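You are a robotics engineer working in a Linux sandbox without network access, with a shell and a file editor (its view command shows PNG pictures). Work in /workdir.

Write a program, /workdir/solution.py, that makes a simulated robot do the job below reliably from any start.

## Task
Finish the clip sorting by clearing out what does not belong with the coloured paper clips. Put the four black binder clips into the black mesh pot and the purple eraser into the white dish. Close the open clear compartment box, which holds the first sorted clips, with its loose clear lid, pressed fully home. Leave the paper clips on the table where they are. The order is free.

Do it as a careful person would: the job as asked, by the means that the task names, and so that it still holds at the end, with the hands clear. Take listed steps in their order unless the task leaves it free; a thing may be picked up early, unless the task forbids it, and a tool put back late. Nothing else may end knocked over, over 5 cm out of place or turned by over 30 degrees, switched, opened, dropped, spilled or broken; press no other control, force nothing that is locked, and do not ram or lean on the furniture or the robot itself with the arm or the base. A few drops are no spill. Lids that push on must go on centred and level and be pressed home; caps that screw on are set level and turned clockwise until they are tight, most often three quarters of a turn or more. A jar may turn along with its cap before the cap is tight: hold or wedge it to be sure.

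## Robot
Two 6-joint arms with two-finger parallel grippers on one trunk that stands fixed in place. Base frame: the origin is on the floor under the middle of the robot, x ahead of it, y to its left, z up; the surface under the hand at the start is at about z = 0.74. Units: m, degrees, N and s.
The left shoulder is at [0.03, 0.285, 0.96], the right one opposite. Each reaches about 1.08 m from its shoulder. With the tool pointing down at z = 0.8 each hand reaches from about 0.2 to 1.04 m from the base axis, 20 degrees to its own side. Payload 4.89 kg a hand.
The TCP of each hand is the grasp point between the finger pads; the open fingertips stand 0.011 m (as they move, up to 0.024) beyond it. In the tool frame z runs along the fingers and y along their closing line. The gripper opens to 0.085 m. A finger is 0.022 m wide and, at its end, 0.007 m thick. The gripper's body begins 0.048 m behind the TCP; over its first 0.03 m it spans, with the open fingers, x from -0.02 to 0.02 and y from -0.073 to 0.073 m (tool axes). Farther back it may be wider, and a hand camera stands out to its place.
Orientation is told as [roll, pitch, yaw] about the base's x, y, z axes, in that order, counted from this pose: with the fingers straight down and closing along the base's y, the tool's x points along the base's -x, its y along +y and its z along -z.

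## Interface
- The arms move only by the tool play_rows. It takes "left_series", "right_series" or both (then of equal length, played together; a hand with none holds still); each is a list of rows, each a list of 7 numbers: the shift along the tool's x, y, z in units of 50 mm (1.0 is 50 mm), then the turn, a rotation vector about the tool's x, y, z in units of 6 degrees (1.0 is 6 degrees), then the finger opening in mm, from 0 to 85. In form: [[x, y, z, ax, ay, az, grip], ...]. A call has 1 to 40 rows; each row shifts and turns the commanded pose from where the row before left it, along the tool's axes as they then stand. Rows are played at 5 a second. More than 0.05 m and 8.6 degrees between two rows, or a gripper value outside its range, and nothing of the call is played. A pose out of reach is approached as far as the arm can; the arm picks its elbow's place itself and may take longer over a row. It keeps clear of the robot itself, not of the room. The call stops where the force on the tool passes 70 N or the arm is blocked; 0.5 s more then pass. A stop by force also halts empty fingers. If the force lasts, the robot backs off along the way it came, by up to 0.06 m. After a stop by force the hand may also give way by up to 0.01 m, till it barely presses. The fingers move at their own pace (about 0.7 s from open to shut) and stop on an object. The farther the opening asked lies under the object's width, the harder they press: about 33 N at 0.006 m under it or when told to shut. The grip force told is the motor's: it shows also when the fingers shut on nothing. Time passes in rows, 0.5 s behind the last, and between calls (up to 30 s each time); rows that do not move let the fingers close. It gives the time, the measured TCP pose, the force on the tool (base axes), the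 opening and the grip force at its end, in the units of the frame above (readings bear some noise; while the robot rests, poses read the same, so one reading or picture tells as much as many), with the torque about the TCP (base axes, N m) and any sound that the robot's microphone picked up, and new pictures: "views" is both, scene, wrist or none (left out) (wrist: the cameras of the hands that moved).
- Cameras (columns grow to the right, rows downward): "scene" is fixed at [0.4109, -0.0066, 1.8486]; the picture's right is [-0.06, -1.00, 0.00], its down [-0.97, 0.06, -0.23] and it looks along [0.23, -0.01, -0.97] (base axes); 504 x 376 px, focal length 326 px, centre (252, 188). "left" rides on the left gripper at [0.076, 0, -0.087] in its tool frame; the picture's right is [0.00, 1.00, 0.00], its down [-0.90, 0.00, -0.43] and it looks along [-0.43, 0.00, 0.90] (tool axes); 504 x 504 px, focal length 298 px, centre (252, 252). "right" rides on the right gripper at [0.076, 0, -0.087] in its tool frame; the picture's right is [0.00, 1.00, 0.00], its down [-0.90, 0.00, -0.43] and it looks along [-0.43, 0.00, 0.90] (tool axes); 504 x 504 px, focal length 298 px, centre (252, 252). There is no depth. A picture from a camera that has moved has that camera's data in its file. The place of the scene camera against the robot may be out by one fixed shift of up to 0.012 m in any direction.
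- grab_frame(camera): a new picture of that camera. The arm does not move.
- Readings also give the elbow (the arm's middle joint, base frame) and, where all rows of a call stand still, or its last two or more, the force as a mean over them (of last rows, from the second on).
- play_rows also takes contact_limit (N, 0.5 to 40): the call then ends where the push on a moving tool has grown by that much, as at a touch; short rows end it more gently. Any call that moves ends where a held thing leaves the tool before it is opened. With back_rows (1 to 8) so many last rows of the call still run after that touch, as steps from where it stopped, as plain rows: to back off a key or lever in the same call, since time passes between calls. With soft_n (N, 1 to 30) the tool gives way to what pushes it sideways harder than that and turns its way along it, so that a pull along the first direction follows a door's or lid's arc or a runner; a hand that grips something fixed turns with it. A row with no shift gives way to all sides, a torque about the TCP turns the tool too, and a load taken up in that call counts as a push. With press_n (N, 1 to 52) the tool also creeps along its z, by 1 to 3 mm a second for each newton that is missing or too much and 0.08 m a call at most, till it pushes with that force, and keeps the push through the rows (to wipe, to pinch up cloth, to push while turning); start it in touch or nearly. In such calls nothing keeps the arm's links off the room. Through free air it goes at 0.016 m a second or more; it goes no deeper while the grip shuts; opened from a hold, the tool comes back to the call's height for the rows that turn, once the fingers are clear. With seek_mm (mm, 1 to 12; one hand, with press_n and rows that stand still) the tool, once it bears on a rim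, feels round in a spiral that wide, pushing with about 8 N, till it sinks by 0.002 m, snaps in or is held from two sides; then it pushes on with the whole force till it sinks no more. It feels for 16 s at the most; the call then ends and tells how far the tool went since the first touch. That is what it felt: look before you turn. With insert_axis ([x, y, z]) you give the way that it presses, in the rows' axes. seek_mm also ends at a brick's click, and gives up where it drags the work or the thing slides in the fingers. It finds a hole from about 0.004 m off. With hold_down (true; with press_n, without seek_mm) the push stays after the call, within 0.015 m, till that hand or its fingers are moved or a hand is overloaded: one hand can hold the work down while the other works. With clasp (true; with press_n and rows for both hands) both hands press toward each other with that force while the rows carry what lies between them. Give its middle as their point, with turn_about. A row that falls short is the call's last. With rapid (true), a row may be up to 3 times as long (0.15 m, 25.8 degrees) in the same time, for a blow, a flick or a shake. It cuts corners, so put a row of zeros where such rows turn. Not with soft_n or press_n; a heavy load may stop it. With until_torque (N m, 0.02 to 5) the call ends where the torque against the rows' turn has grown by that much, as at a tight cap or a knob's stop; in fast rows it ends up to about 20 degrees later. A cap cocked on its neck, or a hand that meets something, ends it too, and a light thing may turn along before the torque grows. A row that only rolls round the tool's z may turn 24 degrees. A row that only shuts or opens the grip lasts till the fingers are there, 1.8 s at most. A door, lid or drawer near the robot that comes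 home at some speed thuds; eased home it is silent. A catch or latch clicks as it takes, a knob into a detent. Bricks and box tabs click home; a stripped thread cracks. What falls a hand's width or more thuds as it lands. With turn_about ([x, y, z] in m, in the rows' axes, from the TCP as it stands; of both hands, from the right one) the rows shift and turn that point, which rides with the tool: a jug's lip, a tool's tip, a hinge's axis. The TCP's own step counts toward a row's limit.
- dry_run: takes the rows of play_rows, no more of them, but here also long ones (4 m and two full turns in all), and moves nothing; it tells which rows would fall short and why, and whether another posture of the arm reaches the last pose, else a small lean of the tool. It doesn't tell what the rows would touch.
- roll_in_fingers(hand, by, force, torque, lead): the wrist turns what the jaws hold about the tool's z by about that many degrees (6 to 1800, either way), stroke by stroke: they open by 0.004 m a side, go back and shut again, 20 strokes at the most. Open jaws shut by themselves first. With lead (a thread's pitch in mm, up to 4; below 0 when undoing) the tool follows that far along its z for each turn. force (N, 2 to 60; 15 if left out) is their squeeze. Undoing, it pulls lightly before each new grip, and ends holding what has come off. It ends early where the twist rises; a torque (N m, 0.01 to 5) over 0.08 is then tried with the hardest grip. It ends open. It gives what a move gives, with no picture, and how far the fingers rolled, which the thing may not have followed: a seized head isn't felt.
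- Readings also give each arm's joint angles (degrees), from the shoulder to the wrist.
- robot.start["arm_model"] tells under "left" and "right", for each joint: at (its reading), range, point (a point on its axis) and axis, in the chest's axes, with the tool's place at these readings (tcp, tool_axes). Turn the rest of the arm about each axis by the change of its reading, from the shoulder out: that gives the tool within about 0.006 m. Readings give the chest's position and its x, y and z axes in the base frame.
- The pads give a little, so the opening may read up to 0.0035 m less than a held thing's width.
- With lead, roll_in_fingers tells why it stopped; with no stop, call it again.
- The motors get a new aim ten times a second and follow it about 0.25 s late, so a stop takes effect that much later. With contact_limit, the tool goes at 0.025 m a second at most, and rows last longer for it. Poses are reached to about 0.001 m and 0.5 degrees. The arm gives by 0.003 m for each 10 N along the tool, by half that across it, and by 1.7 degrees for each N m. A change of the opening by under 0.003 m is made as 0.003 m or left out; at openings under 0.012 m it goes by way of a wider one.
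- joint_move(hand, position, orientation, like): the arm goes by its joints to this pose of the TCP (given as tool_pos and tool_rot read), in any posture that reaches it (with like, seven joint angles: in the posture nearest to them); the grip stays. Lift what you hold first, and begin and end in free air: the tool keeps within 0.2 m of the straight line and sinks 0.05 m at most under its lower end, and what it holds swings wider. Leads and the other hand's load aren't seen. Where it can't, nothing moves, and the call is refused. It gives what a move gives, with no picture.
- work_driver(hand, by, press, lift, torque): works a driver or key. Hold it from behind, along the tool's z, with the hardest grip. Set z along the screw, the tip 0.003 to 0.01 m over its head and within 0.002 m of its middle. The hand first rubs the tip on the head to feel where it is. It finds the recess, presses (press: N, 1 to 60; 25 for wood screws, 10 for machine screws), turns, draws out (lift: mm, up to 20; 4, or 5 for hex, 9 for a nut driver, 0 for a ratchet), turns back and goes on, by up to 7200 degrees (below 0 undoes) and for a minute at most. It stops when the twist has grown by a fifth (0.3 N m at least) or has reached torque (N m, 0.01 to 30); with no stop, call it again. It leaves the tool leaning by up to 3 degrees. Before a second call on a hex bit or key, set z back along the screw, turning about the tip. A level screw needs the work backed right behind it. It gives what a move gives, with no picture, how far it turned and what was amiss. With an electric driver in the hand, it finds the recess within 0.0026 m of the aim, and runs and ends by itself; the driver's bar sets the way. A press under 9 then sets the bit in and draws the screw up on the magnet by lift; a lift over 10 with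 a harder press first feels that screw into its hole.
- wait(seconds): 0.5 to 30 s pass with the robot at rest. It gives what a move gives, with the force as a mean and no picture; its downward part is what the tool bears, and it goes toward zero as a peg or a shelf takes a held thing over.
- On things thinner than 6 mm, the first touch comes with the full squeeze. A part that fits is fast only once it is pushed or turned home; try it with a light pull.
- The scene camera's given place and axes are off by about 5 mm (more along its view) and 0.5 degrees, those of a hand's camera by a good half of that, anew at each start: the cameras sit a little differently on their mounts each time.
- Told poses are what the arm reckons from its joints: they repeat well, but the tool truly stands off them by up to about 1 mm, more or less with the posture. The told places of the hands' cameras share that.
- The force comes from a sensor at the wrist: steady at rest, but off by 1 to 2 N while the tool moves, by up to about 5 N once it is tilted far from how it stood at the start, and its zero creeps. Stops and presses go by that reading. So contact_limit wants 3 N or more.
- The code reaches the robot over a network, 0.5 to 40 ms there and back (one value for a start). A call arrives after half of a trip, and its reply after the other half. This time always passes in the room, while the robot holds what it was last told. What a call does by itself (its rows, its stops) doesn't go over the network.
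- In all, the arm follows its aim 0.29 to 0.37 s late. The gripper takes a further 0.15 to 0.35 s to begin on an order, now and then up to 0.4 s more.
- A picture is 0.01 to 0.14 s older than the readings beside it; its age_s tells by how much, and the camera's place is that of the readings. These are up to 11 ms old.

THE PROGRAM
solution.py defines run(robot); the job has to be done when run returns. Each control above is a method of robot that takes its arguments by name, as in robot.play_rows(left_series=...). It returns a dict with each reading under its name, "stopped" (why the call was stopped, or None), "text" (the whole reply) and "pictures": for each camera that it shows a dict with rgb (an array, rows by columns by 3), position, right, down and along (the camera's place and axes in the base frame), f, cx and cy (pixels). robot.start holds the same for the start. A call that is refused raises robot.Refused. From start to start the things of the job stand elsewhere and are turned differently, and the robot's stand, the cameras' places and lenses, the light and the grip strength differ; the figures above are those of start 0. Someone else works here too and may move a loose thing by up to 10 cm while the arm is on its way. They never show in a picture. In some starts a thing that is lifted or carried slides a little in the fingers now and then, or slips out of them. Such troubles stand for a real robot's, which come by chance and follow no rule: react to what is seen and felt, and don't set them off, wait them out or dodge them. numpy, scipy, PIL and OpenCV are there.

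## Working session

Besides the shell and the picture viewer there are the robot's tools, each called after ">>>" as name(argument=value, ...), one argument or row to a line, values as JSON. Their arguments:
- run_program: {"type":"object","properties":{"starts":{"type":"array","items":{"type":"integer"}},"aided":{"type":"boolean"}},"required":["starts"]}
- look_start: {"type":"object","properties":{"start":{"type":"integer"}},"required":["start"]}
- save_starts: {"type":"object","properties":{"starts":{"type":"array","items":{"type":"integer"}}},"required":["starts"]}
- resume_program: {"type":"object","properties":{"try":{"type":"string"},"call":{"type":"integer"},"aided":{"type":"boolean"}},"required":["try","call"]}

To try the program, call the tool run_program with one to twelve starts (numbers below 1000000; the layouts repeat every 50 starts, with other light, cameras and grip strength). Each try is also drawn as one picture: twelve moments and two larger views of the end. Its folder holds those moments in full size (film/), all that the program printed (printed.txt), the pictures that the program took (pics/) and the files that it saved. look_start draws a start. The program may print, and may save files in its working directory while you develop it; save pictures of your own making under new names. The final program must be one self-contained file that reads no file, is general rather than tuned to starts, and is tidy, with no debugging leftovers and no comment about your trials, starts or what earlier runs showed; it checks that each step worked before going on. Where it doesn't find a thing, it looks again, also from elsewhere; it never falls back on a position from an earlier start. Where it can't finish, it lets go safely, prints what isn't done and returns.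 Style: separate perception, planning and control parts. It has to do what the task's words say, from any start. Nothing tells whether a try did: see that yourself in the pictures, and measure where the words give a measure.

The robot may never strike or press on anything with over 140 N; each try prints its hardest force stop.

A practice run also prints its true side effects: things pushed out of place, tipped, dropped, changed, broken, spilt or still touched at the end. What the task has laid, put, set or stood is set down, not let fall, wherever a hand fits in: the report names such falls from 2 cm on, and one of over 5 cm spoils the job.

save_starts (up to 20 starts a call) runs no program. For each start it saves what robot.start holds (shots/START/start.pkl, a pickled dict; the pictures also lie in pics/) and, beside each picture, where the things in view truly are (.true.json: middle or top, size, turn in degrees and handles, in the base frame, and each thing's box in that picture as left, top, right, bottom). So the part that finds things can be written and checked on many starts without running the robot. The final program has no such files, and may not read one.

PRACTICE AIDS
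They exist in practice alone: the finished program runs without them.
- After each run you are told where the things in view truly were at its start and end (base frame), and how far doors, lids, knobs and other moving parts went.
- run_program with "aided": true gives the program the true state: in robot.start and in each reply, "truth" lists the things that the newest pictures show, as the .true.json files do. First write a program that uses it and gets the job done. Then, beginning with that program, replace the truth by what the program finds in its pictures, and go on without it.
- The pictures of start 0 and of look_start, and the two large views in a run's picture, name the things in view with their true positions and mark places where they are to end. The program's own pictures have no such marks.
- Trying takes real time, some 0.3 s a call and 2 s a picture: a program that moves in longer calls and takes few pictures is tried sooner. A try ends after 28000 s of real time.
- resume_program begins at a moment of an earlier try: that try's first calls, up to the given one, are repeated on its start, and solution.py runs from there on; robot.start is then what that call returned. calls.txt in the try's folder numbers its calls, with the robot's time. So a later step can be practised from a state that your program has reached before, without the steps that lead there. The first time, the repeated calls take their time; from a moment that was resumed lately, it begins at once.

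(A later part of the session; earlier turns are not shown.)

>>> run_program(
  starts=[203,204,205,208,209,210,211,218,219,220],
  aided=true,
)

```text
start 203: the program ran to its end; ended at 402 s after 176 calls; force stops 0; side effects: none; picture: runs/035_start203/film.png
truly, at the start (base frame, m): compartment box middle [0.49, 0.103, 0.75], turned -90.0 degrees; binder clip middle [0.888, -0.13, 0.748], turned 175.0 degrees; pen pot middle [0.599, -0.269, 0.789], turned 65.0 degrees; binder clip middle [0.811, 0.005, 0.748], turned 0.0 degrees; binder clip middle [0.868, 0.246, 0.748], turned -46.0 degrees; binder clip middle [0.68, 0.058, 0.748], turned 16.0 degrees; eraser middle [0.987, 0.199, 0.746], turned 142.0 degrees; weighing dish middle [0.796, -0.115, 0.752], turned -123.0 degrees; paper clip middle [0.503, 0.13, 0.743], turned -90.0 degrees; paper clip middle [0.477, 0.131, 0.743], turned -90.0 degrees; paper clip middle [0.503, 0.069, 0.743], turned -90.0 degrees; paper clip middle [0.477, 0.069, 0.743], turned -90.0 degrees; tare key middle [0.718, -0.325, 0.757], slid to -0.0 (shut 0.0, open 0.002); power key middle [0.718, -0.245, 0.757], slid to -0.0 (shut 0.0, open 0.002); box lid middle [0.54, -0.06, 0.743], turned -90.0 degrees; counting scale middle [0.76, -0.285, 0.751], turned -90.0 degrees
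truly, at the end (base frame, m): compartment box middle [0.495, 0.098, 0.75], turned -90.0 degrees; binder clip middle [0.597, -0.263, 0.759], turned -131.0 degrees; pen pot middle [0.598, -0.268, 0.789], turned 67.0 degrees; binder clip middle [0.602, -0.261, 0.766], turned -25.0 degrees; binder clip middle [0.604, -0.258, 0.772], turned -107.0 degrees; binder clip middle [0.604, -0.269, 0.752], turned -10.0 degrees; eraser middle [0.796, -0.114, 0.76], turned 122.0 degrees; weighing dish middle [0.797, -0.113, 0.752], turned -122.0 degrees
truly, parts that move: tare key slides from 0 (shut) to 2 (open) mm: -0 at the start, -0 to -0 on the way, -0 at the end; power key slides from 0 (shut) to 2 (open) mm: -0 at the start, -0 to -0 on the way, -0 at the end; blue-edged board turns from 4 (shut) to -50 (open) degrees: 0 at the start, 0 to 0 on the way, 0 at the end; wide cable flap turns from 0 (shut) to 100 (open) degrees: -0 at the start, -0 to -0 on the way, -0 at the end
The job is done.

start 204: the program ran to its end; ended at 438 s after 196 calls; force stops 0; side effects: none; picture: runs/035_start204/film.png
truly, at the start (base frame, m): compartment box middle [0.54, 0.103, 0.75], turned -90.0 degrees; binder clip middle [0.942, -0.17, 0.748], turned 172.0 degrees; pen pot middle [0.575, -0.204, 0.789], turned 106.0 degrees; binder clip middle [0.826, -0.016, 0.748], turned 78.0 degrees; binder clip middle [0.922, 0.145, 0.748], turned -91.0 degrees; binder clip middle [0.669, 0.011, 0.748], turned -47.0 degrees; eraser middle [0.807, 0.122, 0.746], turned 78.0 degrees; weighing dish middle [1.029, -0.299, 0.752], turned -157.0 degrees; paper clip middle [0.527, 0.13, 0.743], turned -90.0 degrees; paper clip middle [0.553, 0.13, 0.743],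 turned -90.0 degrees; paper clip middle [0.527, 0.069, 0.743], turned -90.0 degrees; paper clip middle [0.553, 0.069, 0.743], turned -90.0 degrees; box lid middle [0.59, -0.06, 0.743], turned -90.0 degrees
truly, at the end (base frame, m): compartment box middle [0.54, 0.102, 0.75], turned -91.0 degrees; binder clip middle [0.576, -0.21, 0.768], turned -172.0 degrees; pen pot middle [0.574, -0.203, 0.789], turned 106.0 degrees; binder clip middle [0.571, -0.197, 0.764], turned 136.0 degrees; binder clip middle [0.578, -0.218, 0.773], turned -104.0 degrees; binder clip middle [0.578, -0.201, 0.752], turned -59.0 degrees; eraser middle [1.03, -0.299, 0.761], turned -27.0 degrees; weighing dish middle [1.029, -0.299, 0.752], turned -157.0 degrees
truly, parts that move: power key slides from 0 (shut) to 2 (open) mm: -0 at the start, -0 to -0 on the way, -0 at the end; tare key slides from 0 (shut) to 2 (open) mm: -0 at the start, -0 to -0 on the way, -0 at the end; blue-edged board turns from 4 (shut) to -50 (open) degrees: 0 at the start, 0 to 0 on the way, 0 at the end
The job is done.

start 205: the program ran to its end; ended at 415 s after 187 calls; force stops 0; side effects: none; picture: runs/035_start205/film.png
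truly, at the start (base frame, m): compartment box middle [0.49, 0.053, 0.75], turned -90.0 degrees; binder clip middle [0.907, -0.124, 0.748], turned -42.0 degrees; pen pot middle [0.494, -0.271, 0.789], turned 116.0 degrees; binder clip middle [0.806, -0.081, 0.748], turned 123.0 degrees; binder clip middle [0.85, 0.18, 0.748], turned -149.0 degrees; binder clip middle [0.613, -0.03, 0.748], turned 21.0 degrees; eraser middle [0.724, -0.094, 0.746], turned -2.0 degrees; weighing dish middle [1.042, -0.246, 0.752], turned 127.0 degrees; tare key middle [0.718, -0.375, 0.757], slid to -0.0 (shut 0.0, open 0.002); paper clip middle [0.503, 0.081, 0.743], turned -90.0 degrees; paper clip middle [0.477, 0.081, 0.743], turned -90.0 degrees; power key middle [0.718, -0.295, 0.757], slid to -0.0 (shut 0.0, open 0.002); counting scale middle [0.76, -0.335, 0.751], turned -90.0 degrees; pick-up magnet middle [0.75, -0.56, 0.77], turned -90.0 degrees; paper clip middle [0.503, 0.019, 0.743], turned -90.0 degrees; paper clip middle [0.477, 0.019, 0.743], turned -90.0 degrees
truly, at the end (base frame, m): compartment box middle [0.495, 0.048, 0.75], turned -90.0 degrees; binder clip middle [0.487, -0.262, 0.766], turned -47.0 degrees; pen pot middle [0.494, -0.271, 0.789], turned 116.0 degrees; binder clip middle [0.486, -0.263, 0.755], turned 123.0 degrees; binder clip middle [0.498, -0.28, 0.774], turned -171.0 degrees; binder clip middle [0.5, -0.268, 0.752], turned 16.0 degrees; eraser middle [1.043, -0.248, 0.761], turned -2.0 degrees; weighing dish middle [1.042, -0.246, 0.752], turned 127.0 degrees
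truly, parts that move: tare key slides from 0 (shut) to 2 (open) mm: -0 at the start, -0 to -0 on the way, -0 at the end; power key slides from 0 (shut) to 2 (open) mm: -0 at the start, -0 to -0 on the way, -0 at the end; blue-edged board turns from 4 (shut) to -50 (open) degrees: 0 at the start, 0 to 0 on the way, 0 at the end; wide cable flap turns from 0 (shut) to 100 (open) degrees: -0 at the start, -0 to -0 on the way, -0 at the end; narrow cable flap turns from 0 (shut) to 100 (open) degrees: -0 at the start, -0 to -0 on the way, -0 at the end
The job is done.

start 208: the program ran to its end; ended at 444 s after 192 calls; force stops 0; side effects: none; picture: runs/035_start208/film.png
truly, at the start (base frame, m): compartment box middle [0.49, 0.103, 0.75], turned -90.0 degrees; binder clip middle [0.85, -0.122, 0.748], turned 92.0 degrees; pen pot middle [0.55, -0.31, 0.789], turned 148.0 degrees; binder clip middle [0.751, -0.039, 0.748], turned 28.0 degrees; binder clip middle [0.792, 0.221, 0.748], turned 93.0 degrees; binder clip middle [0.644, -0.011, 0.748], turned 175.0 degrees; eraser middle [0.899, 0.25, 0.746], turned -102.0 degrees; weighing dish middle [1.05, -0.299, 0.752], turned -52.0 degrees; power key middle [0.718, -0.245, 0.757], slid to -0.0 (shut 0.0, open 0.002); tare key middle [0.718, -0.325, 0.757], slid to -0.0 (shut 0.0, open 0.002); paper clip middle [0.503, 0.13, 0.743], turned -90.0 degrees; counting scale middle [0.76, -0.285, 0.751], turned -90.0 degrees; paper clip middle [0.503, 0.069, 0.743], turned -90.0 degrees; box lid middle [0.54, -0.06, 0.743], turned -90.0 degrees; paper clip middle [0.477, 0.069, 0.743], turned -90.0 degrees
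truly, at the end (base frame, m): compartment box middle [0.495, 0.098, 0.75], turned -90.0 degrees; binder clip middle [0.557, -0.312, 0.769], turned 90.0 degrees; pen pot middle [0.552, -0.309, 0.789], turned 150.0 degrees; binder clip middle [0.553, -0.316, 0.763], turned 6.0 degrees; binder clip middle [0.546, -0.316, 0.777], turned 121.0 degrees; binder clip middle [0.547, -0.315, 0.752], turned 146.0 degrees; eraser middle [1.052, -0.298, 0.762], turned 157.0 degrees; weighing dish middle [1.05, -0.299, 0.752], turned -52.0 degrees
truly, parts that move: power key slides from 0 (shut) to 2 (open) mm: -0 at the start, -0 to -0 on the way, -0 at the end; tare key slides from 0 (shut) to 2 (open) mm: -0 at the start, -0 to -0 on the way, -0 at the end; blue-edged board turns from 4 (shut) to -50 (open) degrees: 0 at the start, 0 to 0 on the way, 0 at the end; wide cable flap turns from 0 (shut) to 100 (open) degrees: -0 at the start, -0 to -0 on the way, -0 at the end
The job is done.

start 209: the program ran to its end; ended at 443 s after 194 calls; force stops 0; side effects: none; picture: runs/035_start209/film.png
truly, at the start (base frame, m): compartment box middle [0.54, 0.153, 0.75], turned -90.0 degrees; binder clip middle [0.957, -0.03, 0.748], turned -69.0 degrees; pen pot middle [0.557, -0.179, 0.789], turned -143.0 degrees; binder clip middle [0.801, 0.028, 0.748], turned -66.0 degrees; binder clip middle [0.901, 0.238, 0.748], turned 167.0 degrees; binder clip middle [0.752, 0.099, 0.748], turned 44.0 degrees; eraser middle [0.81, 0.313, 0.746], turned 175.0 degrees; weighing dish middle [1.068, -0.168, 0.752], turned -74.0 degrees; paper clip middle [0.527, 0.181, 0.743], turned -90.0 degrees; paper clip middle [0.553, 0.181, 0.743], turned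 -90.0 degrees; paper clip middle [0.527, 0.119, 0.743], turned -90.0 degrees; paper clip middle [0.553, 0.119, 0.743], turned -90.0 degrees; box lid middle [0.59, -0.01, 0.743], turned -90.0 degrees; power key middle [0.768, -0.195, 0.757], slid to -0.0 (shut 0.0, open 0.002); tare key middle [0.768, -0.275, 0.757], slid to -0.0 (shut 0.0, open 0.002)
truly, at the end (base frame, m): compartment box middle [0.545, 0.148, 0.75], turned -90.0 degrees; binder clip middle [0.564, -0.17, 0.765], turned -68.0 degrees; pen pot middle [0.558, -0.177, 0.789], turned -141.0 degrees; binder clip middle [0.552, -0.177, 0.752], turned -54.0 degrees; binder clip middle [0.559, -0.171, 0.776], turned 152.0 degrees; binder clip middle [0.564, -0.171, 0.756], turned 52.0 degrees; eraser middle [1.069, -0.167, 0.761], turned -162.0 degrees; weighing dish middle [1.068, -0.168, 0.752], turned -74.0 degrees
truly, parts that move: power key slides from 0 (shut) to 2 (open) mm: -0 at the start, -0 to -0 on the way, -0 at the end; tare key slides from 0 (shut) to 2 (open) mm: -0 at the start, -0 to -0 on the way, -0 at the end; blue-edged board turns from 4 (shut) to -50 (open) degrees: 0 at the start, 0 to 0 on the way, 0 at the end
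The job is done.

start 210: the program ran to its end; ended at 433 s after 183 calls; force stops 0; side effects: none; picture: runs/035_start210/film.png
truly, at the start (base frame, m): compartment box middle [0.49, 0.103, 0.75], turned -90.0 degrees; binder clip middle [0.882, -0.069, 0.748], turned 145.0 degrees; pen pot middle [0.541, -0.285, 0.789], turned -130.0 degrees; binder clip middle [0.785, -0.027, 0.748], turned -31.0 degrees; binder clip middle [0.865, 0.248, 0.748], turned -2.0 degrees; binder clip middle [0.699, 0.041, 0.748], turned 34.0 degrees; eraser middle [0.784, 0.269, 0.746], turned 72.0 degrees; weighing dish middle [1.078, -0.227, 0.752], turned 0.0 degrees; box lid middle [0.54, -0.06, 0.743], turned -90.0 degrees; power key middle [0.718, -0.245, 0.757], slid to -0.0 (shut 0.0, open 0.002); tare key middle [0.718, -0.325, 0.757], slid to -0.0 (shut 0.0, open 0.002)
truly, at the end (base frame, m): compartment box middle [0.495, 0.098, 0.75], turned -90.0 degrees; binder clip middle [0.538, -0.279, 0.765], turned 128.0 degrees; pen pot middle [0.539, -0.285, 0.789], turned -133.0 degrees; binder clip middle [0.541, -0.278, 0.752], turned -52.0 degrees; binder clip middle [0.535, -0.29, 0.775], turned -31.0 degrees; binder clip middle [0.546, -0.282, 0.758], turned 36.0 degrees; eraser middle [1.079, -0.226, 0.761], turned 14.0 degrees; weighing dish middle [1.078, -0.227, 0.752], turned 0.0 degrees
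truly, parts that move: power key slides from 0 (shut) to 2 (open) mm: -0 at the start, -0 to -0 on the way, -0 at the end; tare key slides from 0 (shut) to 2 (open) mm: -0 at the start, -0 to -0 on the way, -0 at the end; blue-edged board turns from 4 (shut) to -50 (open) degrees: 0 at the start, 0 to 0 on the way, 0 at the end; wide cable flap turns from 0 (shut) to 100 (open) degrees: -0 at the start, -0 to -0 on the way, -0 at the end; narrow cable flap turns from 0 (shut) to 100 (open) degrees: -0 at the start, -0 to -0 on the way, -0 at the end
The job is done.

start 211: the program ran to its end; ended at 414 s after 180 calls; force stops 0; side effects: none; picture: runs/035_start211/film.png
truly, at the start (base frame, m): compartment box middle [0.49, 0.103, 0.75], turned -90.0 degrees; binder clip middle [0.89, -0.09, 0.748], turned -90.0 degrees; pen pot middle [0.575, -0.258, 0.789], turned -128.0 degrees; binder clip middle [0.767, -0.063, 0.748], turned -35.0 degrees; binder clip middle [0.86, 0.197, 0.748], turned -78.0 degrees; binder clip middle [0.571, 0.033, 0.748], turned -19.0 degrees; eraser middle [0.791, 0.156, 0.746], turned -104.0 degrees; weighing dish middle [1.043, -0.238, 0.752], turned -142.0 degrees; paper clip middle [0.503, 0.13, 0.743], turned -90.0 degrees; paper clip middle [0.477, 0.131, 0.743], turned -90.0 degrees; paper clip middle [0.503, 0.069, 0.743], turned -90.0 degrees; paper clip middle [0.477, 0.069, 0.743], turned -90.0 degrees; box lid middle [0.54, -0.06, 0.743], turned -90.0 degrees; tare key middle [0.718, -0.325, 0.757], slid to -0.0 (shut 0.0, open 0.002); power key middle [0.718, -0.245, 0.757], slid to -0.0 (shut 0.0, open 0.002); counting scale middle [0.76, -0.285, 0.751], turned -90.0 degrees
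truly, at the end (base frame, m): compartment box middle [0.495, 0.098, 0.75], turned -90.0 degrees; binder clip middle [0.587, -0.253, 0.762], turned -132.0 degrees; pen pot middle [0.574, -0.259, 0.789], turned -128.0 degrees; binder clip middle [0.574, -0.258, 0.752], turned -59.0 degrees; binder clip middle [0.579, -0.264, 0.777], turned -169.0 degrees; binder clip middle [0.572, -0.259, 0.763], turned -32.0 degrees; eraser middle [1.045, -0.239, 0.761], turned -179.0 degrees; weighing dish middle [1.044, -0.239, 0.752], turned -142.0 degrees
truly, parts that move: tare key slides from 0 (shut) to 2 (open) mm: -0 at the start, -0 to -0 on the way, -0 at the end; power key slides from 0 (shut) to 2 (open) mm: -0 at the start, -0 to -0 on the way, -0 at the end; blue-edged board turns from 4 (shut) to -50 (open) degrees: 0 at the start, 0 to 0 on the way, 0 at the end
The job is done.

start 218: the program ran to its end; ended at 514 s after 225 calls; force stops 0; side effects: none; picture: runs/035_start218/film.png
truly, at the start (base frame, m): compartment box middle [0.44, 0.103, 0.75], turned -90.0 degrees; binder clip middle [0.825, -0.114, 0.748], turned 105.0 degrees; pen pot middle [0.434, -0.271, 0.789], turned 13.0 degrees; binder clip middle [0.693, -0.039, 0.748], turned 91.0 degrees; binder clip middle [0.797, 0.268, 0.748], turned -53.0 degrees; binder clip middle [0.673, 0.04, 0.748], turned 67.0 degrees; eraser middle [0.67, 0.115, 0.746], turned -84.0 degrees; weighing dish middle [0.994, -0.08, 0.752], turned 111.0 degrees; paper clip middle [0.453, 0.131, 0.743], turned -90.0 degrees; paper clip middle [0.427, 0.131, 0.743], turned -90.0 degrees; paper clip middle [0.453, 0.069, 0.743], turned -90.0 degrees; power key middle [0.668,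 -0.245, 0.757], slid to -0.0 (shut 0.0, open 0.002); paper clip middle [0.427, 0.069, 0.743], turned -90.0 degrees; box lid middle [0.49, -0.06, 0.743], turned -90.0 degrees; tare key middle [0.668, -0.325, 0.757], slid to -0.0 (shut 0.0, open 0.002); counting scale middle [0.71, -0.285, 0.751], turned -90.0 degrees
truly, at the end (base frame, m): compartment box middle [0.445, 0.098, 0.75], turned -90.0 degrees; binder clip middle [0.428, -0.262, 0.765], turned 123.0 degrees; pen pot middle [0.435, -0.27, 0.789], turned 14.0 degrees; binder clip middle [0.429, -0.267, 0.752], turned 78.0 degrees; binder clip middle [0.429, -0.267, 0.775], turned -109.0 degrees; binder clip middle [0.422, -0.268, 0.758], turned 9.0 degrees; eraser middle [0.995, -0.081, 0.761], turned -145.0 degrees; weighing dish middle [0.994, -0.08, 0.752], turned 111.0 degrees
truly, parts that move: power key slides from 0 (shut) to 2 (open) mm: -0 at the start, -0 to -0 on the way, -0 at the end; tare key slides from 0 (shut) to 2 (open) mm: -0 at the start, -0 to -0 on the way, -0 at the end; blue-edged board turns from 4 (shut) to -50 (open) degrees: 0 at the start, 0 to 0 on the way, 0 at the end
Looking again, since the eraser slipped from the fingers.
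The job is done.

start 219: the program ran to its end; ended at 417 s after 183 calls; force stops 0; side effects: none; picture: runs/035_start219/film.png
truly, at the start (base frame, m): compartment box middle [0.54, 0.103, 0.75], turned -90.0 degrees; binder clip middle [0.94, -0.09, 0.748], turned -90.0 degrees; pen pot middle [0.524, -0.246, 0.789], turned 6.0 degrees; binder clip middle [0.867, -0.03, 0.748], turned -4.0 degrees; binder clip middle [0.909, 0.236, 0.748], turned -2.0 degrees; binder clip middle [0.719, 0.027, 0.748], turned 70.0 degrees; eraser middle [0.784, -0.037, 0.746], turned 158.0 degrees; weighing dish middle [0.948, -0.264, 0.752], turned -10.0 degrees; paper clip middle [0.527, 0.13, 0.743], turned -90.0 degrees; paper clip middle [0.553, 0.13, 0.743], turned -90.0 degrees; tare key middle [0.768, -0.325, 0.757], slid to -0.0 (shut 0.0, open 0.002); paper clip middle [0.527, 0.069, 0.743], turned -90.0 degrees; paper clip middle [0.553, 0.069, 0.743], turned -90.0 degrees; power key middle [0.768, -0.245, 0.757], slid to -0.0 (shut 0.0, open 0.002); counting scale middle [0.81, -0.285, 0.751], turned -90.0 degrees; pick-up magnet middle [0.8, -0.51, 0.77], turned -90.0 degrees
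truly, at the end (base frame, m): compartment box middle [0.545, 0.099, 0.75], turned -90.0 degrees; binder clip middle [0.535, -0.237, 0.763], turned -107.0 degrees; pen pot middle [0.528, -0.247, 0.789], turned 7.0 degrees; binder clip middle [0.521, -0.246, 0.758], turned -44.0 degrees; binder clip middle [0.541, -0.247, 0.774], turned -35.0 degrees; binder clip middle [0.526, -0.247, 0.752], turned 50.0 degrees; eraser middle [0.949, -0.265, 0.762], turned 117.0 degrees; weighing dish middle [0.949, -0.265, 0.752], turned -11.0 degrees
truly, parts that move: tare key slides from 0 (shut) to 2 (open) mm: -0 at the start, -0 to -0 on the way, -0 at the end; power key slides from 0 (shut) to 2 (open) mm: -0 at the start, -0 to -0 on the way, -0 at the end; blue-edged board turns from 4 (shut) to -50 (open) degrees: 0 at the start, 0 to 0 on the way, 0 at the end; wide cable flap turns from 0 (shut) to 100 (open) degrees: -0 at the start, -0 to -0 on the way, -0 at the end
The job is done.

start 220: the program ran to its end; ended at 460 s after 188 calls; force stops 0; side effects: none; picture: runs/035_start220/film.png
truly, at the start (base frame, m): compartment box middle [0.49, 0.053, 0.75], turned -90.0 degrees; binder clip middle [0.844, -0.208, 0.748], turned -5.0 degrees; pen pot middle [0.535, -0.365, 0.789], turned -174.0 degrees; binder clip middle [0.775, -0.098, 0.748], turned -41.0 degrees; binder clip middle [0.823, 0.147, 0.748], turned -40.0 degrees; binder clip middle [0.673, -0.047, 0.748], turned -94.0 degrees; eraser middle [0.989, 0.131, 0.746], turned 74.0 degrees; weighing dish middle [0.877, -0.327, 0.752], turned 85.0 degrees; paper clip middle [0.503, 0.08, 0.743], turned -90.0 degrees; paper clip middle [0.477, 0.081, 0.743], turned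 -90.0 degrees; paper clip middle [0.503, 0.019, 0.743], turned -90.0 degrees; paper clip middle [0.477, 0.019, 0.743], turned -90.0 degrees; box lid middle [0.54, -0.11, 0.743], turned -90.0 degrees; power key middle [0.718, -0.295, 0.757], slid to -0.0 (shut 0.0, open 0.002)
truly, at the end (base frame, m): compartment box middle [0.495, 0.049, 0.75], turned -90.0 degrees; binder clip middle [0.535, -0.374, 0.752], turned -26.0 degrees; pen pot middle [0.535, -0.368, 0.789], turned -174.0 degrees; binder clip middle [0.543, -0.363, 0.763], turned -61.0 degrees; binder clip middle [0.547, -0.364, 0.772], turned -74.0 degrees; binder clip middle [0.54, -0.362, 0.756], turned -139.0 degrees; eraser middle [0.879, -0.329, 0.762], turned -15.0 degrees; weighing dish middle [0.879, -0.329, 0.752], turned 85.0 degrees
truly, parts that move: power key slides from 0 (shut) to 2 (open) mm: -0 at the start, -0 to -0 on the way, -0 at the end; blue-edged board turns from 4 (shut) to -50 (open) degrees: 0 at the start, 0 to 0 on the way, 0 at the end; tare key slides from 0 (shut) to 2 (open) mm: -0 at the start, -0 to -0 on the way, -0 at the end; wide cable flap turns from 0 (shut) to 100 (open) degrees: -0 at the start, -0 to -0 on the way, -0 at the end
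The job is done.
```

```bash
cd /workdir && awk 'length>120' src/*.py | wc -l && cat dev/build.sh && dev/build.sh && wc -l solution.py && grep -n -i "trace\|truth\|open(" solution.py; python3 -m pyflakes solution.py 2>&1 | head
```

```text
0
#!/bin/bash
cd /workdir; cat src/[a-f]*.py $1 > solution.py; python3 -c "import solution" && wc -l solution.py
1736 solution.py
1736 solution.py
python3.13: No module named pyflakes
```

```bash
cd /workdir && sed -n 1,520p solution.py
```

```text
"""Clip sorting: lid onto the box, binder clips into the pot, eraser into the dish.

The parts are: models (shapes of the things and of the hand), perception (pictures
to poses), planning (poses to grasps and paths), control (paths to robot calls) and
the job, which ties them together and checks every step.
Lengths are in metres and angles in radians, in the robot's base frame.
"""
import re
from contextlib import suppress
from copy import copy
from dataclasses import dataclass, field
from functools import cached_property, partial, reduce
from itertools import combinations, product

import cv2
import numpy as np
from scipy import ndimage, optimize
from scipy.spatial.transform import Rotation

# ======================================================================== models

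TABLE = 0.74
UP = np.array([0.0, 0.0, 1.0])
FULL_OPENING = 0.085


def unit(v):
    return v / np.linalg.norm(v, axis=-1, keepdims=True)


def turn(rotvec):
    return Rotation.from_rotvec(rotvec).as_matrix()


def yawed(angle):
    return turn(np.multiply.outer(angle, UP))


def angle_between(a, b):
    return Rotation.from_matrix(a.T @ b).magnitude()


def box_distance(aside, above):
    """Signed distance to an upright solid, from how far a point is beside it and above it."""
    return np.hypot(aside.clip(0), above.clip(0)) + np.maximum(aside, above).clip(None, 0)


@dataclass
class Pose:
    """A place and the axes there, as the columns of rot."""
    pos: np.ndarray
    rot: np.ndarray

    def apply(self, points):
        return np.asarray(points) @ self.rot.T + self.pos

    def __matmul__(self, other):
        return Pose(self.apply(other.pos), self.rot @ other.rot)

    def inverse(self):
        return Pose(-self.rot.T @ self.pos, self.rot.T)

    def shifted(self, shift):
        return Pose(self.pos + shift, self.rot)

    def raised(self, height):
        return self.shifted(height * UP)


STILL = Pose(np.zeros(3), np.eye(3))


def cuboid(xs, ys, zs):
    return np.array(list(product(xs, ys, zs)))


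def circle(radius, z, count=48, closed=False):
    a = np.arange(count + closed) * 2 * np.pi / count
    return np.column_stack([radius * np.cos(a), radius * np.sin(a), np.full(len(a), z)])


def rectangle(length, width, z):
    return cuboid([-length / 2, length / 2], [-width / 2, width / 2], [z])[[0, 1, 3, 2, 0]]


def strokes(*polylines):
    """Start and end points of all the straight pieces of some lines."""
    return np.vstack([np.repeat(np.array(line, float), 2, axis=0)[1:-1] for line in polylines])


@dataclass
class Cue:
    """A part of a thing that shows in pictures: a convex solid by its corners, or thin lines as strokes."""
    evidence: str               # the View's map in which it stands out
    points: np.ndarray
    solid: bool = True
    weight: float = 1.0
    coarseness: float = 1.0     # widens the strip that is compared across its edges
    sleeve: bool = False        # a solid of which only the faces around the x axis show

    def shown_to(self, eye):
        if not self.sleeve:
            return self.points
        facing = (np.sign(self.points) * (eye - self.points))[:, 1:].max(1)
        return self.points[facing >= min(0, np.median(facing))]


@dataclass
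class Grip:
    """Where a thing can be pinched, in its own frame."""
    point: tuple
    axis: tuple
    width: float
    cost: float = 0.0


@dataclass(eq=False)
class Shape:
    """A kind of thing, in its own frame."""
    name: str
    points: np.ndarray          # corners that span it
    cues: list
    posts: list                 # (point, radius) of upright cylinders that cover it
    yaws: np.ndarray            # the turns on the table that are worth telling apart
    least_score: float = 0.6    # how well the cues must fit for the thing to count as seen
    rests: list = field(default_factory=lambda: [np.eye(3)])   # the ways it can lie, likeliest first
    grips: list = field(default_factory=list)
    uniform: bool = False       # its first cue fills its outline evenly

    def lying(self, xy, yaw, rest=0):
        rot = yawed(yaw) @ self.rests[rest]
        return Pose(np.array([*xy, TABLE - (self.points @ rot[2]).min()]), rot)

    def settled(self, pose):
        """The way of lying on the table that is nearest to a pose."""
        rest = np.argmax([abs(pose.rot[2] @ rest[2]) for rest in self.rests])
        ahead = pose.rot @ self.rests[rest][0]
        return self.lying(pose.pos[:2], np.arctan2(ahead[1], ahead[0]), rest)


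POT_RADIUS, POT_INNER_RADIUS, POT_HEIGHT = 0.040, 0.037, 0.098
DISH_RADIUS, DISH_HEIGHT = 0.039, 0.025
DISH_PROFILE = ([0.021, DISH_RADIUS], [0.003, DISH_HEIGHT])     # radii and heights of its inner face
BOX_LENGTH, BOX_WIDTH, BOX_HEIGHT = 0.093, 0.055, 0.021
LID_LENGTH, LID_WIDTH, LID_HEIGHT = 0.097, 0.059, 0.006
LID_DEPTH = 0.0048              # of the hollow under its top
LID_HOME = 0.017                # height of the underside of a lid that is pressed home
CLIP_COUNT = 4

CLIP_BODY = np.vstack([cuboid([-0.009], [-0.016, 0.016], [-0.008, 0.008]),
                       cuboid([0.011], [-0.016, 0.016], [-0.003, 0.003])])
CLIP_HANDLES = strokes([(0.018, -0.0055, 0), (0.038, -0.006, 0), (0.041, -0.003, 0),
                        (0.041, 0.003, 0), (0.038, 0.006, 0), (0.018, 0.0055, 0)])
CLIP = Shape(
    "binder clip", np.vstack([CLIP_BODY, cuboid([0.042], [-0.006, 0.006], [-0.001, 0.001])]),
    cues=[Cue("colourless", CLIP_BODY), Cue("black", CLIP_BODY, weight=0.5),
          Cue("wiry", CLIP_HANDLES, solid=False, weight=0.7)],
    posts=[((0, -0.006, 0), 0.013), ((0, 0.006, 0), 0.013), ((0.033, 0, 0), 0.009)],
    yaws=np.radians(np.arange(0, 360, 15)),
    rests=[turn([0, 0.14, 0]), turn([0, -np.pi / 2, 0]), turn([np.pi / 2, 0, 0])],
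    grips=[Grip((0.002, 0, 0), (0, 1, 0), 0.032), Grip((-0.004, 0, 0), (0, 0, 1), 0.016)],
    uniform=True)
ERASER = Shape(
    "eraser", cuboid([-0.031, 0.031], [-0.011, 0.011], [-0.006, 0.006]),
    cues=[Cue("purple", cuboid([-0.029, 0.006], [-0.0105, 0.0105], [-0.006, 0.006]), sleeve=True),
          Cue("purple_or_white", cuboid([-0.029, 0.031], [-0.0105, 0.0105], [-0.006, 0.006]))],
    posts=[((x, 0, 0), 0.014) for x in (-0.02, 0, 0.02)],
    yaws=CLIP.yaws,
    rests=[np.eye(3), turn([np.pi / 2, 0, 0])],
    grips=[Grip((0, 0, 0), (0, 1, 0), 0.022), Grip((0, 0, 0), (0, 0, 1), 0.012),
           Grip((-0.01, 0, 0), (0, 1, 0), 0.022, cost=0.4), Grip((0.01, 0, 0), (0, 1, 0), 0.022, cost=0.4),
           Grip((0, 0, 0), (1, 0, 0), 0.062, cost=1.0)])
POT = Shape(
    "pot", np.vstack([circle(POT_RADIUS, 0, 12), circle(POT_RADIUS, POT_HEIGHT, 12)]),
    cues=[Cue("colourless", strokes(circle(0.039, POT_HEIGHT - 0.002, closed=True)), solid=False, coarseness=2.0),
          Cue("colourless", circle(0.041, 0.005), weight=0.5)],
    posts=[((0, 0, 0), POT_RADIUS)], yaws=np.zeros(1), least_score=0.5)
DISH = Shape(
    "dish", np.vstack([circle(0.022, 0, 12), circle(DISH_RADIUS, DISH_HEIGHT, 12)]),
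    cues=[Cue("white", np.vstack([circle(0.021, 0), circle(0.04, DISH_HEIGHT - 0.0015)]))],
    posts=[((0, 0, 0), DISH_RADIUS)], yaws=np.zeros(1))
BOX = Shape(
    "box", np.vstack([rectangle(BOX_LENGTH, BOX_WIDTH, z)[:4] for z in (0, BOX_HEIGHT)]),
    cues=[Cue("light_lines", strokes(rectangle(0.0915, 0.0538, 0.02)), solid=False),
          Cue("light_lines", np.vstack([cuboid([-0.044, 0.044], [0], [0.02]),
                                        cuboid([-0.0153, 0.0153], [-0.025, 0.025], [0.02])]), solid=False),
          Cue("light_lines", strokes(rectangle(0.09, 0.052, 0.001)), solid=False, weight=0.5)],
    posts=[(point, 0.018) for point in cuboid([-0.032, 0, 0.032], [-0.013, 0.013], [0])]
    + [(point, 0.008) for point in cuboid([-0.042, 0.042], [-0.023, 0.023], [0])],
    yaws=np.radians(np.arange(0, 180, 4)))
LID = Shape(
    "lid", np.vstack([rectangle(LID_LENGTH, LID_WIDTH, z)[:4] for z in (0, LID_HEIGHT)]),
    cues=[Cue("light_lines", strokes(rectangle(0.0948, 0.0572, z)), solid=False) for z in (0.005, 0.001)],
    posts=BOX.posts, yaws=BOX.yaws)


@dataclass(eq=False)
class Thing:
    shape: Shape
    pose: Pose
    score: float = 0.0

    @property
    def xy(self):
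        return self.pose.pos[:2]

    @property
    def points(self):
        return self.pose.apply(self.shape.points)

    def distance(self, other):
        return np.linalg.norm(self.xy - other.xy)

    def offset(self, other):
        """How far any of its points is from the same point of the thing in another pose."""
        return np.linalg.norm(self.points - other.points, axis=1).max()

    def posts(self):
        """Rows of x, y, radius and top."""
        top = self.points[:, 2].max()
        return [[*self.pose.apply(point)[:2], radius, top] for point, radius in self.shape.posts]


def tip_reach(opening):
    """How far the fingertips stand beyond the TCP: they swing on links as they close."""
    return np.sqrt(0.0575 ** 2 - (opening / 2 - 0.0056) ** 2) - 0.033


def hand_blocks(opening):
    """Corners of convex blocks that make up what the hand's camera sees of the hand."""
    half, tip = opening / 2, tip_reach(opening)
    pad = cuboid([-0.0115, 0.0115], [half, half + 0.0095], [tip - 0.04, tip + 0.0005])
    links = np.vstack([cuboid([-0.015, 0.015], [half + 0.005, half + 0.012], [tip - 0.036]),
                       cuboid([-0.015, 0.015], [half + 0.028], [tip - 0.045]),
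                       cuboid([-0.02, 0.02], [0.006, 0.064 + half / 4], [-0.066])])
    palm = cuboid([0, 0.025], [-0.045, 0.045], [-0.075, -0.054])
    return [pad, pad * [1, -1, 1], links, links * [1, -1, 1], palm]


def finger_balls(opening):
    """Rows of x, y, z and radius that cover the fingers' ends, in the tool frame."""
    half, tip = opening / 2, tip_reach(opening)
    pads = [(x, half + 0.004, tip - back, 0.004) for x in (-0.007, 0.007) for back in (0.004, 0.018, 0.032)]
    one = np.array(pads + [(0, half + 0.007, tip - back, 0.007) for back in (0.012, 0.026)])
    return np.vstack([one, one * [1, -1, 1, 1]])


def tips_depth(rot, opening):
    """How far the lowest point of the fingers lies under the TCP."""
    balls = finger_balls(opening)
    return (balls[:, 3] - balls[:, :3] @ rot[2]).max()


def hand_balls(opening):
    """Rows of x, y, z and radius that cover the rest of the hand and its camera."""
    half, tip = opening / 2, tip_reach(opening)
    knuckle, crank = np.array([half + 0.016, tip - 0.052]), np.array([0.05 + half / 5, -0.07])
    one = np.array([(0, *point, 0.015) for point in np.linspace(knuckle, crank, 3)])
    middle = [(0, 0, -0.07, 0.028), (0, 0, -0.1, 0.04), (0, 0, -0.14, 0.04), (0, 0, -0.19, 0.045),
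              (0.078, 0, -0.102, 0.03), (0.055, 0, -0.13, 0.03)]
    return np.vstack([one, one * [1, -1, 1, 1], middle])


# ==================================================================== perception

CELL = 0.002                                # size of a pixel in maps of the table
MAP_CORNER, MAP_SIZE = np.array([0.1, -0.8]), (600, 800)
MAP_POINTS = np.dstack([*(MAP_CORNER[:, None, None] + CELL * np.indices(MAP_SIZE)), np.full(MAP_SIZE, TABLE)])


def blur(image, sigma):
    return cv2.GaussianBlur(np.float32(image), (0, 0), sigma)


def sample(image, uv):
    """Values of an image between its pixels; zero outside it."""
    rows = np.float32(uv).reshape(-1, uv.shape[-2], 2)
    return cv2.remap(image, rows, None, cv2.INTER_LINEAR).reshape(uv.shape[:-1])


def ramp(values, start, end):
    return np.clip((values - start) / (end - start), 0, 1)


def disc(radius):
    return cv2.getStructuringElement(cv2.MORPH_ELLIPSE, (2 * round(radius) + 1,) * 2)


@dataclass
class Camera:
    """A pinhole camera; its axes are the picture's right, its down and the line of sight."""
    pose: Pose
    focal: float
    centre: np.ndarray

    def project(self, points):
        local = (points - self.pose.pos) @ self.pose.rot
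        return self.centre + self.focal * local[..., :2] / np.maximum(local[..., 2:], 1e-3)

    def on_plane(self, uv, height):
        ray = ((uv - self.centre) / self.focal) @ self.pose.rot[:, :2].T + self.pose.rot[:, 2]
        return self.pose.pos + ray * (height - self.pose.pos[2]) / np.minimum(ray[..., 2:], -0.05)

    def scale(self, point):
        """Pixels to the metre at a point."""
        return self.focal / max((point - self.pose.pos) @ self.pose.rot[:, 2], 0.03)

    def remounted(self, error):
        """The camera as it truly sits, given the shift and turn of its mount."""
        return Camera(self.pose @ Pose(error[:3], turn(error[3:])), self.focal, self.centre)


class View:
    """A picture from a hand's camera."""

    def __init__(self, picture, tool, opening):
        axes = np.column_stack([picture["right"], picture["down"], picture["along"]])
        self.told = Camera(Pose(np.array(picture["position"]), Rotation.from_matrix(axes).as_matrix()),
                           picture["f"], np.array([picture["cx"], picture["cy"]]) - 0.5)
        self.camera, self.tool, self.opening = self.told, tool, opening
        self.rgb = np.asarray(picture["rgb"], np.uint8)

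    def corrected(self, mount_error):
        self.camera = self.told.remounted(mount_error)
        self.__dict__.pop("clear", None)
        return self

    def silhouette(self, points):
        mask = np.zeros(self.rgb.shape[:2], np.uint8)
        return cv2.fillConvexPoly(mask, cv2.convexHull(np.int32(self.camera.project(points).round())), 1) > 0

    @cached_property
    def clear(self):
        """1 where the hand itself is not in the way."""
        hand = np.any([self.silhouette(self.tool.apply(block)) for block in hand_blocks(self.opening)], axis=0)
        return np.float32(~ndimage.binary_dilation(hand, iterations=2))

    def without(self, *things):
        """The same view, with what some things cover of it left out."""
        mask = np.zeros(self.rgb.shape[:2], np.uint8)
        for thing in things:
            for cue in thing.shape.cues:
                uv = np.int32(self.camera.project(thing.pose.apply(cue.points)).round())
                if cue.solid:
                    cv2.fillConvexPoly(mask, cv2.convexHull(uv), 1)
                else:
                    cv2.polylines(mask, list(uv.reshape(-1, 2, 2)), False, 1)
        view = copy(self)
        view.clear = self.clear * (1 - cv2.dilate(mask, disc(3)))
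        return view

    def from_above(self, image, points=MAP_POINTS):
        """An image laid out on a grid of points."""
        return sample(image, self.camera.project(points))

    @cached_property
    def pixels_per_mm(self):
        return self.camera.scale(self.camera.on_plane(self.camera.centre, TABLE)) / 1000

    @property
    def low(self):
        return blur(self.rgb, 0.6).min(2)

    @property
    def high(self):
        return blur(self.rgb, 0.6).max(2)

    def _relative(self, tone):
        """A tone over its usual level on the table nearby."""
        step = max(round(6 * self.pixels_per_mm), 3)
        coarse, clear = tone[step // 2::step, step // 2::step], self.clear[step // 2::step, step // 2::step] > 0
        coarse = np.where(clear, coarse, np.percentile(coarse[clear], 60))
        return tone / (5 + cv2.resize(np.float32(cv2.medianBlur(np.uint8(coarse), 31)), tone.shape[::-1]))

    def _ridges(self, image, operation):
        return cv2.morphologyEx(image, operation, disc(max(2.5 * self.pixels_per_mm, 2)))

    @property
    def brightness(self):
        high = self.high
        return high / np.median(high[self.clear > 0])

    @cached_property
    def colourless(self):
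        return ramp(self._relative(self.high - self.low), 0.75, 0.25)

    @cached_property
    def black(self):
        return self.colourless * ramp(self.brightness, 1.0, 0.6)

    @cached_property
    def white(self):
        return ramp(self.low / (self.high + 5), 0.58, 0.76) * ramp(self.brightness, 0.55, 0.9)

    @cached_property
    def purple(self):
        red, green, blue = np.moveaxis(blur(self.rgb, 0.8), 2, 0)
        return ramp((red - green) / (blue + 20), -0.04, 0.04) * ramp((blue - green) / (blue + 20), 0.05, 0.3)

    @cached_property
    def purple_or_white(self):
        return np.maximum(self.purple, self.white)

    @cached_property
    def light_lines(self):
        return np.tanh(self._ridges(self.low, cv2.MORPH_TOPHAT) / 35)

    @cached_property
    def wiry(self):
        return np.maximum(self.light_lines, np.tanh(5 * self._ridges(self.brightness, cv2.MORPH_BLACKHAT)))

    def grain(self, sigma):
        """The table's texture at one scale, seen from above, and where it is in sight."""
        seen = self.from_above(cv2.erode(self.clear, disc(6), borderValue=0))
        shade = seen * self.from_above(np.log(np.float32(self.rgb[..., :2]).mean(2) + 10))
        fine, coarse = (blur(shade, s) / (blur(seen, s) + 1e-4) for s in (sigma, 3 * sigma))
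        return np.tanh((fine - coarse) / 0.02) * seen, seen


def likeness(first, second, sigma):
    """Local correlation of two views' grain."""
    (a, a_seen), (b, b_seen) = first, second
    both = a_seen * b_seen
    power = np.sqrt(blur(a * a * both, sigma) * blur(b * b * both, sigma)) + 0.01
    return both * (blur(both, sigma) > 0.6) * blur(a * b * both, sigma) / power


def mount_error(views):
    """How a camera sits off its told place: the error that makes its views of the table agree."""
    spread = np.array([0.003] * 3 + [0.005] * 3)
    error = np.zeros(6)
    for sigma in (3.5, 2.0, 1.2, 0.9):
        grains = [view.corrected(error).grain(sigma) for view in views]
        pairs = []
        for (a, first), (b, second) in combinations(zip(views, grains), 2):
            weight = likeness(first, second, 4 + 3 * sigma)[::4, ::4] - 0.2
            if (weight > 0).any():
                pairs.append((a, b, first[0], second[0], MAP_POINTS[::4, ::4][weight > 0], weight[weight > 0]))

        def read(view, grain, points, trial):
            uv = view.told.remounted(trial).project(points)
            return sample(grain, ((view.camera.on_plane(uv, TABLE)[:, :2] - MAP_CORNER) / CELL)[:, ::-1])

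        def misfit(trial):
            return np.concatenate([weight * (read(a, first, points, trial) - read(b, second, points, trial))
                                   for a, b, first, second, points, weight in pairs] + [trial / spread])

        def slopes(trial):
            return np.column_stack([(misfit(trial + d) - misfit(trial - d)) / (2 * d.sum())
                                    for d in np.diag(spread / 5)])

        error = optimize.least_squares(misfit, error, slopes, x_scale=spread, max_nfev=6).x
    return error


# Offsets across an edge or a thin line, and the weights of what is seen there.
EDGE_PROFILE = np.array([(-0.004, -0.002, -0.0007, 0.0007, 0.002, 0.004), (0.25, 0.35, 0.4, -0.4, -0.35, -0.25)])
LINE_PROFILE = np.array([(-0.0025, -0.0005, 0, 0.0005, 0.0025), (-0.4, 0.25, 0.5, 0.25, -0.4)])
STENCIL_REACH = 40                          # in cells


def probes(cue, pose, camera, count=64):
    """Pixels across the cue's edges or lines, and the weights that make a contrast of what they show."""
    uv = camera.project(pose.apply(cue.shown_to((camera.pose.pos - pose.pos) @ pose.rot)))
    if cue.solid:
        starts = uv[cv2.convexHull(np.float32(uv), returnPoints=False)[:, 0]]
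        steps = np.roll(starts, -1, axis=0) - starts
    else:
        starts, steps = uv[::2], uv[1::2] - uv[::2]
    lengths = np.hypot(*steps.T) + 1e-9
    ends = lengths.cumsum()
    travelled = (np.arange(count) + 0.5) * ends[-1] / count
    piece = np.searchsorted(ends, travelled)
    along = steps[piece] / lengths[piece, None]
    spots = starts[piece] + along * (travelled - ends[piece] + lengths[piece])[:, None]
    offsets, weights = EDGE_PROFILE if cue.solid else LINE_PROFILE
    offsets = offsets * cue.coarseness * max(camera.scale(pose.apply(cue.points[0])), 1000)
    return spots + offsets[:, None, None] * along[:, ::-1] * [1, -1], weights


def agreement(shape, pose, views, shifts=np.zeros((1, 3)), enough=0.3):
    """How much of the shape's cues shows with enough contrast, for each of some small shifts of the pose."""
    contrast = seen = np.zeros(len(shifts))
    for view, cue in product(views, shape.cues):
        uv, weights = probes(cue, pose, view.camera)
        middle = pose.apply(cue.points).mean(0)
        uv = uv + (view.camera.project(middle + shifts) - view.camera.project(middle))[:, None, None]
        clear = sample(view.clear, uv).min(1)
        shown = np.tanh(weights @ sample(getattr(view, cue.evidence), uv) / enough)
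        contrast = contrast + cue.weight * (clear * shown).mean(1)
        seen = seen + cue.weight * clear.mean(1)
    return contrast / np.maximum(seen, 0.6 * sum(cue.weight for cue in shape.cues))


def refine(shape, pose, views, freedoms, stiffness=0.0, evaluations=150):
    """The best pose nearby. Each freedom is a typical shift and turn about the thing's origin."""
    def moved(amounts):
        step = amounts @ freedoms
        return Pose(pose.pos + step[:3], turn(step[3:]) @ pose.rot)

    def misfit(amounts):
        return stiffness * amounts @ amounts - agreement(shape, moved(amounts), views, enough=1.0)[0]

    simplex = np.vstack([np.zeros(len(freedoms)), np.eye(len(freedoms))])
    result = optimize.minimize(misfit, simplex[0], method="Nelder-Mead",
                               options=dict(initial_simplex=simplex, maxfev=evaluations, xatol=0.03, fatol=1e-3))
    return Thing(shape, moved(result.x), agreement(shape, moved(result.x), views)[0])


def sliding(shape, step):
    """The freedoms of a thing that lies on the table."""
    freedoms = np.diag([step, step, 0, 0, 0, step / np.linalg.norm(shape.points[:, :2], axis=1).max()])
    return freedoms[[0, 1, 5] if len(shape.yaws) > 1 else [0, 1]]


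def vetted(thing, views):
    """Caps the score of an evenly filled shape by how much its inside stands out from its surroundings."""
    if thing.shape.uniform and views:
        cue, inside, around = thing.shape.cues[0], [], []
        for view in views:
```

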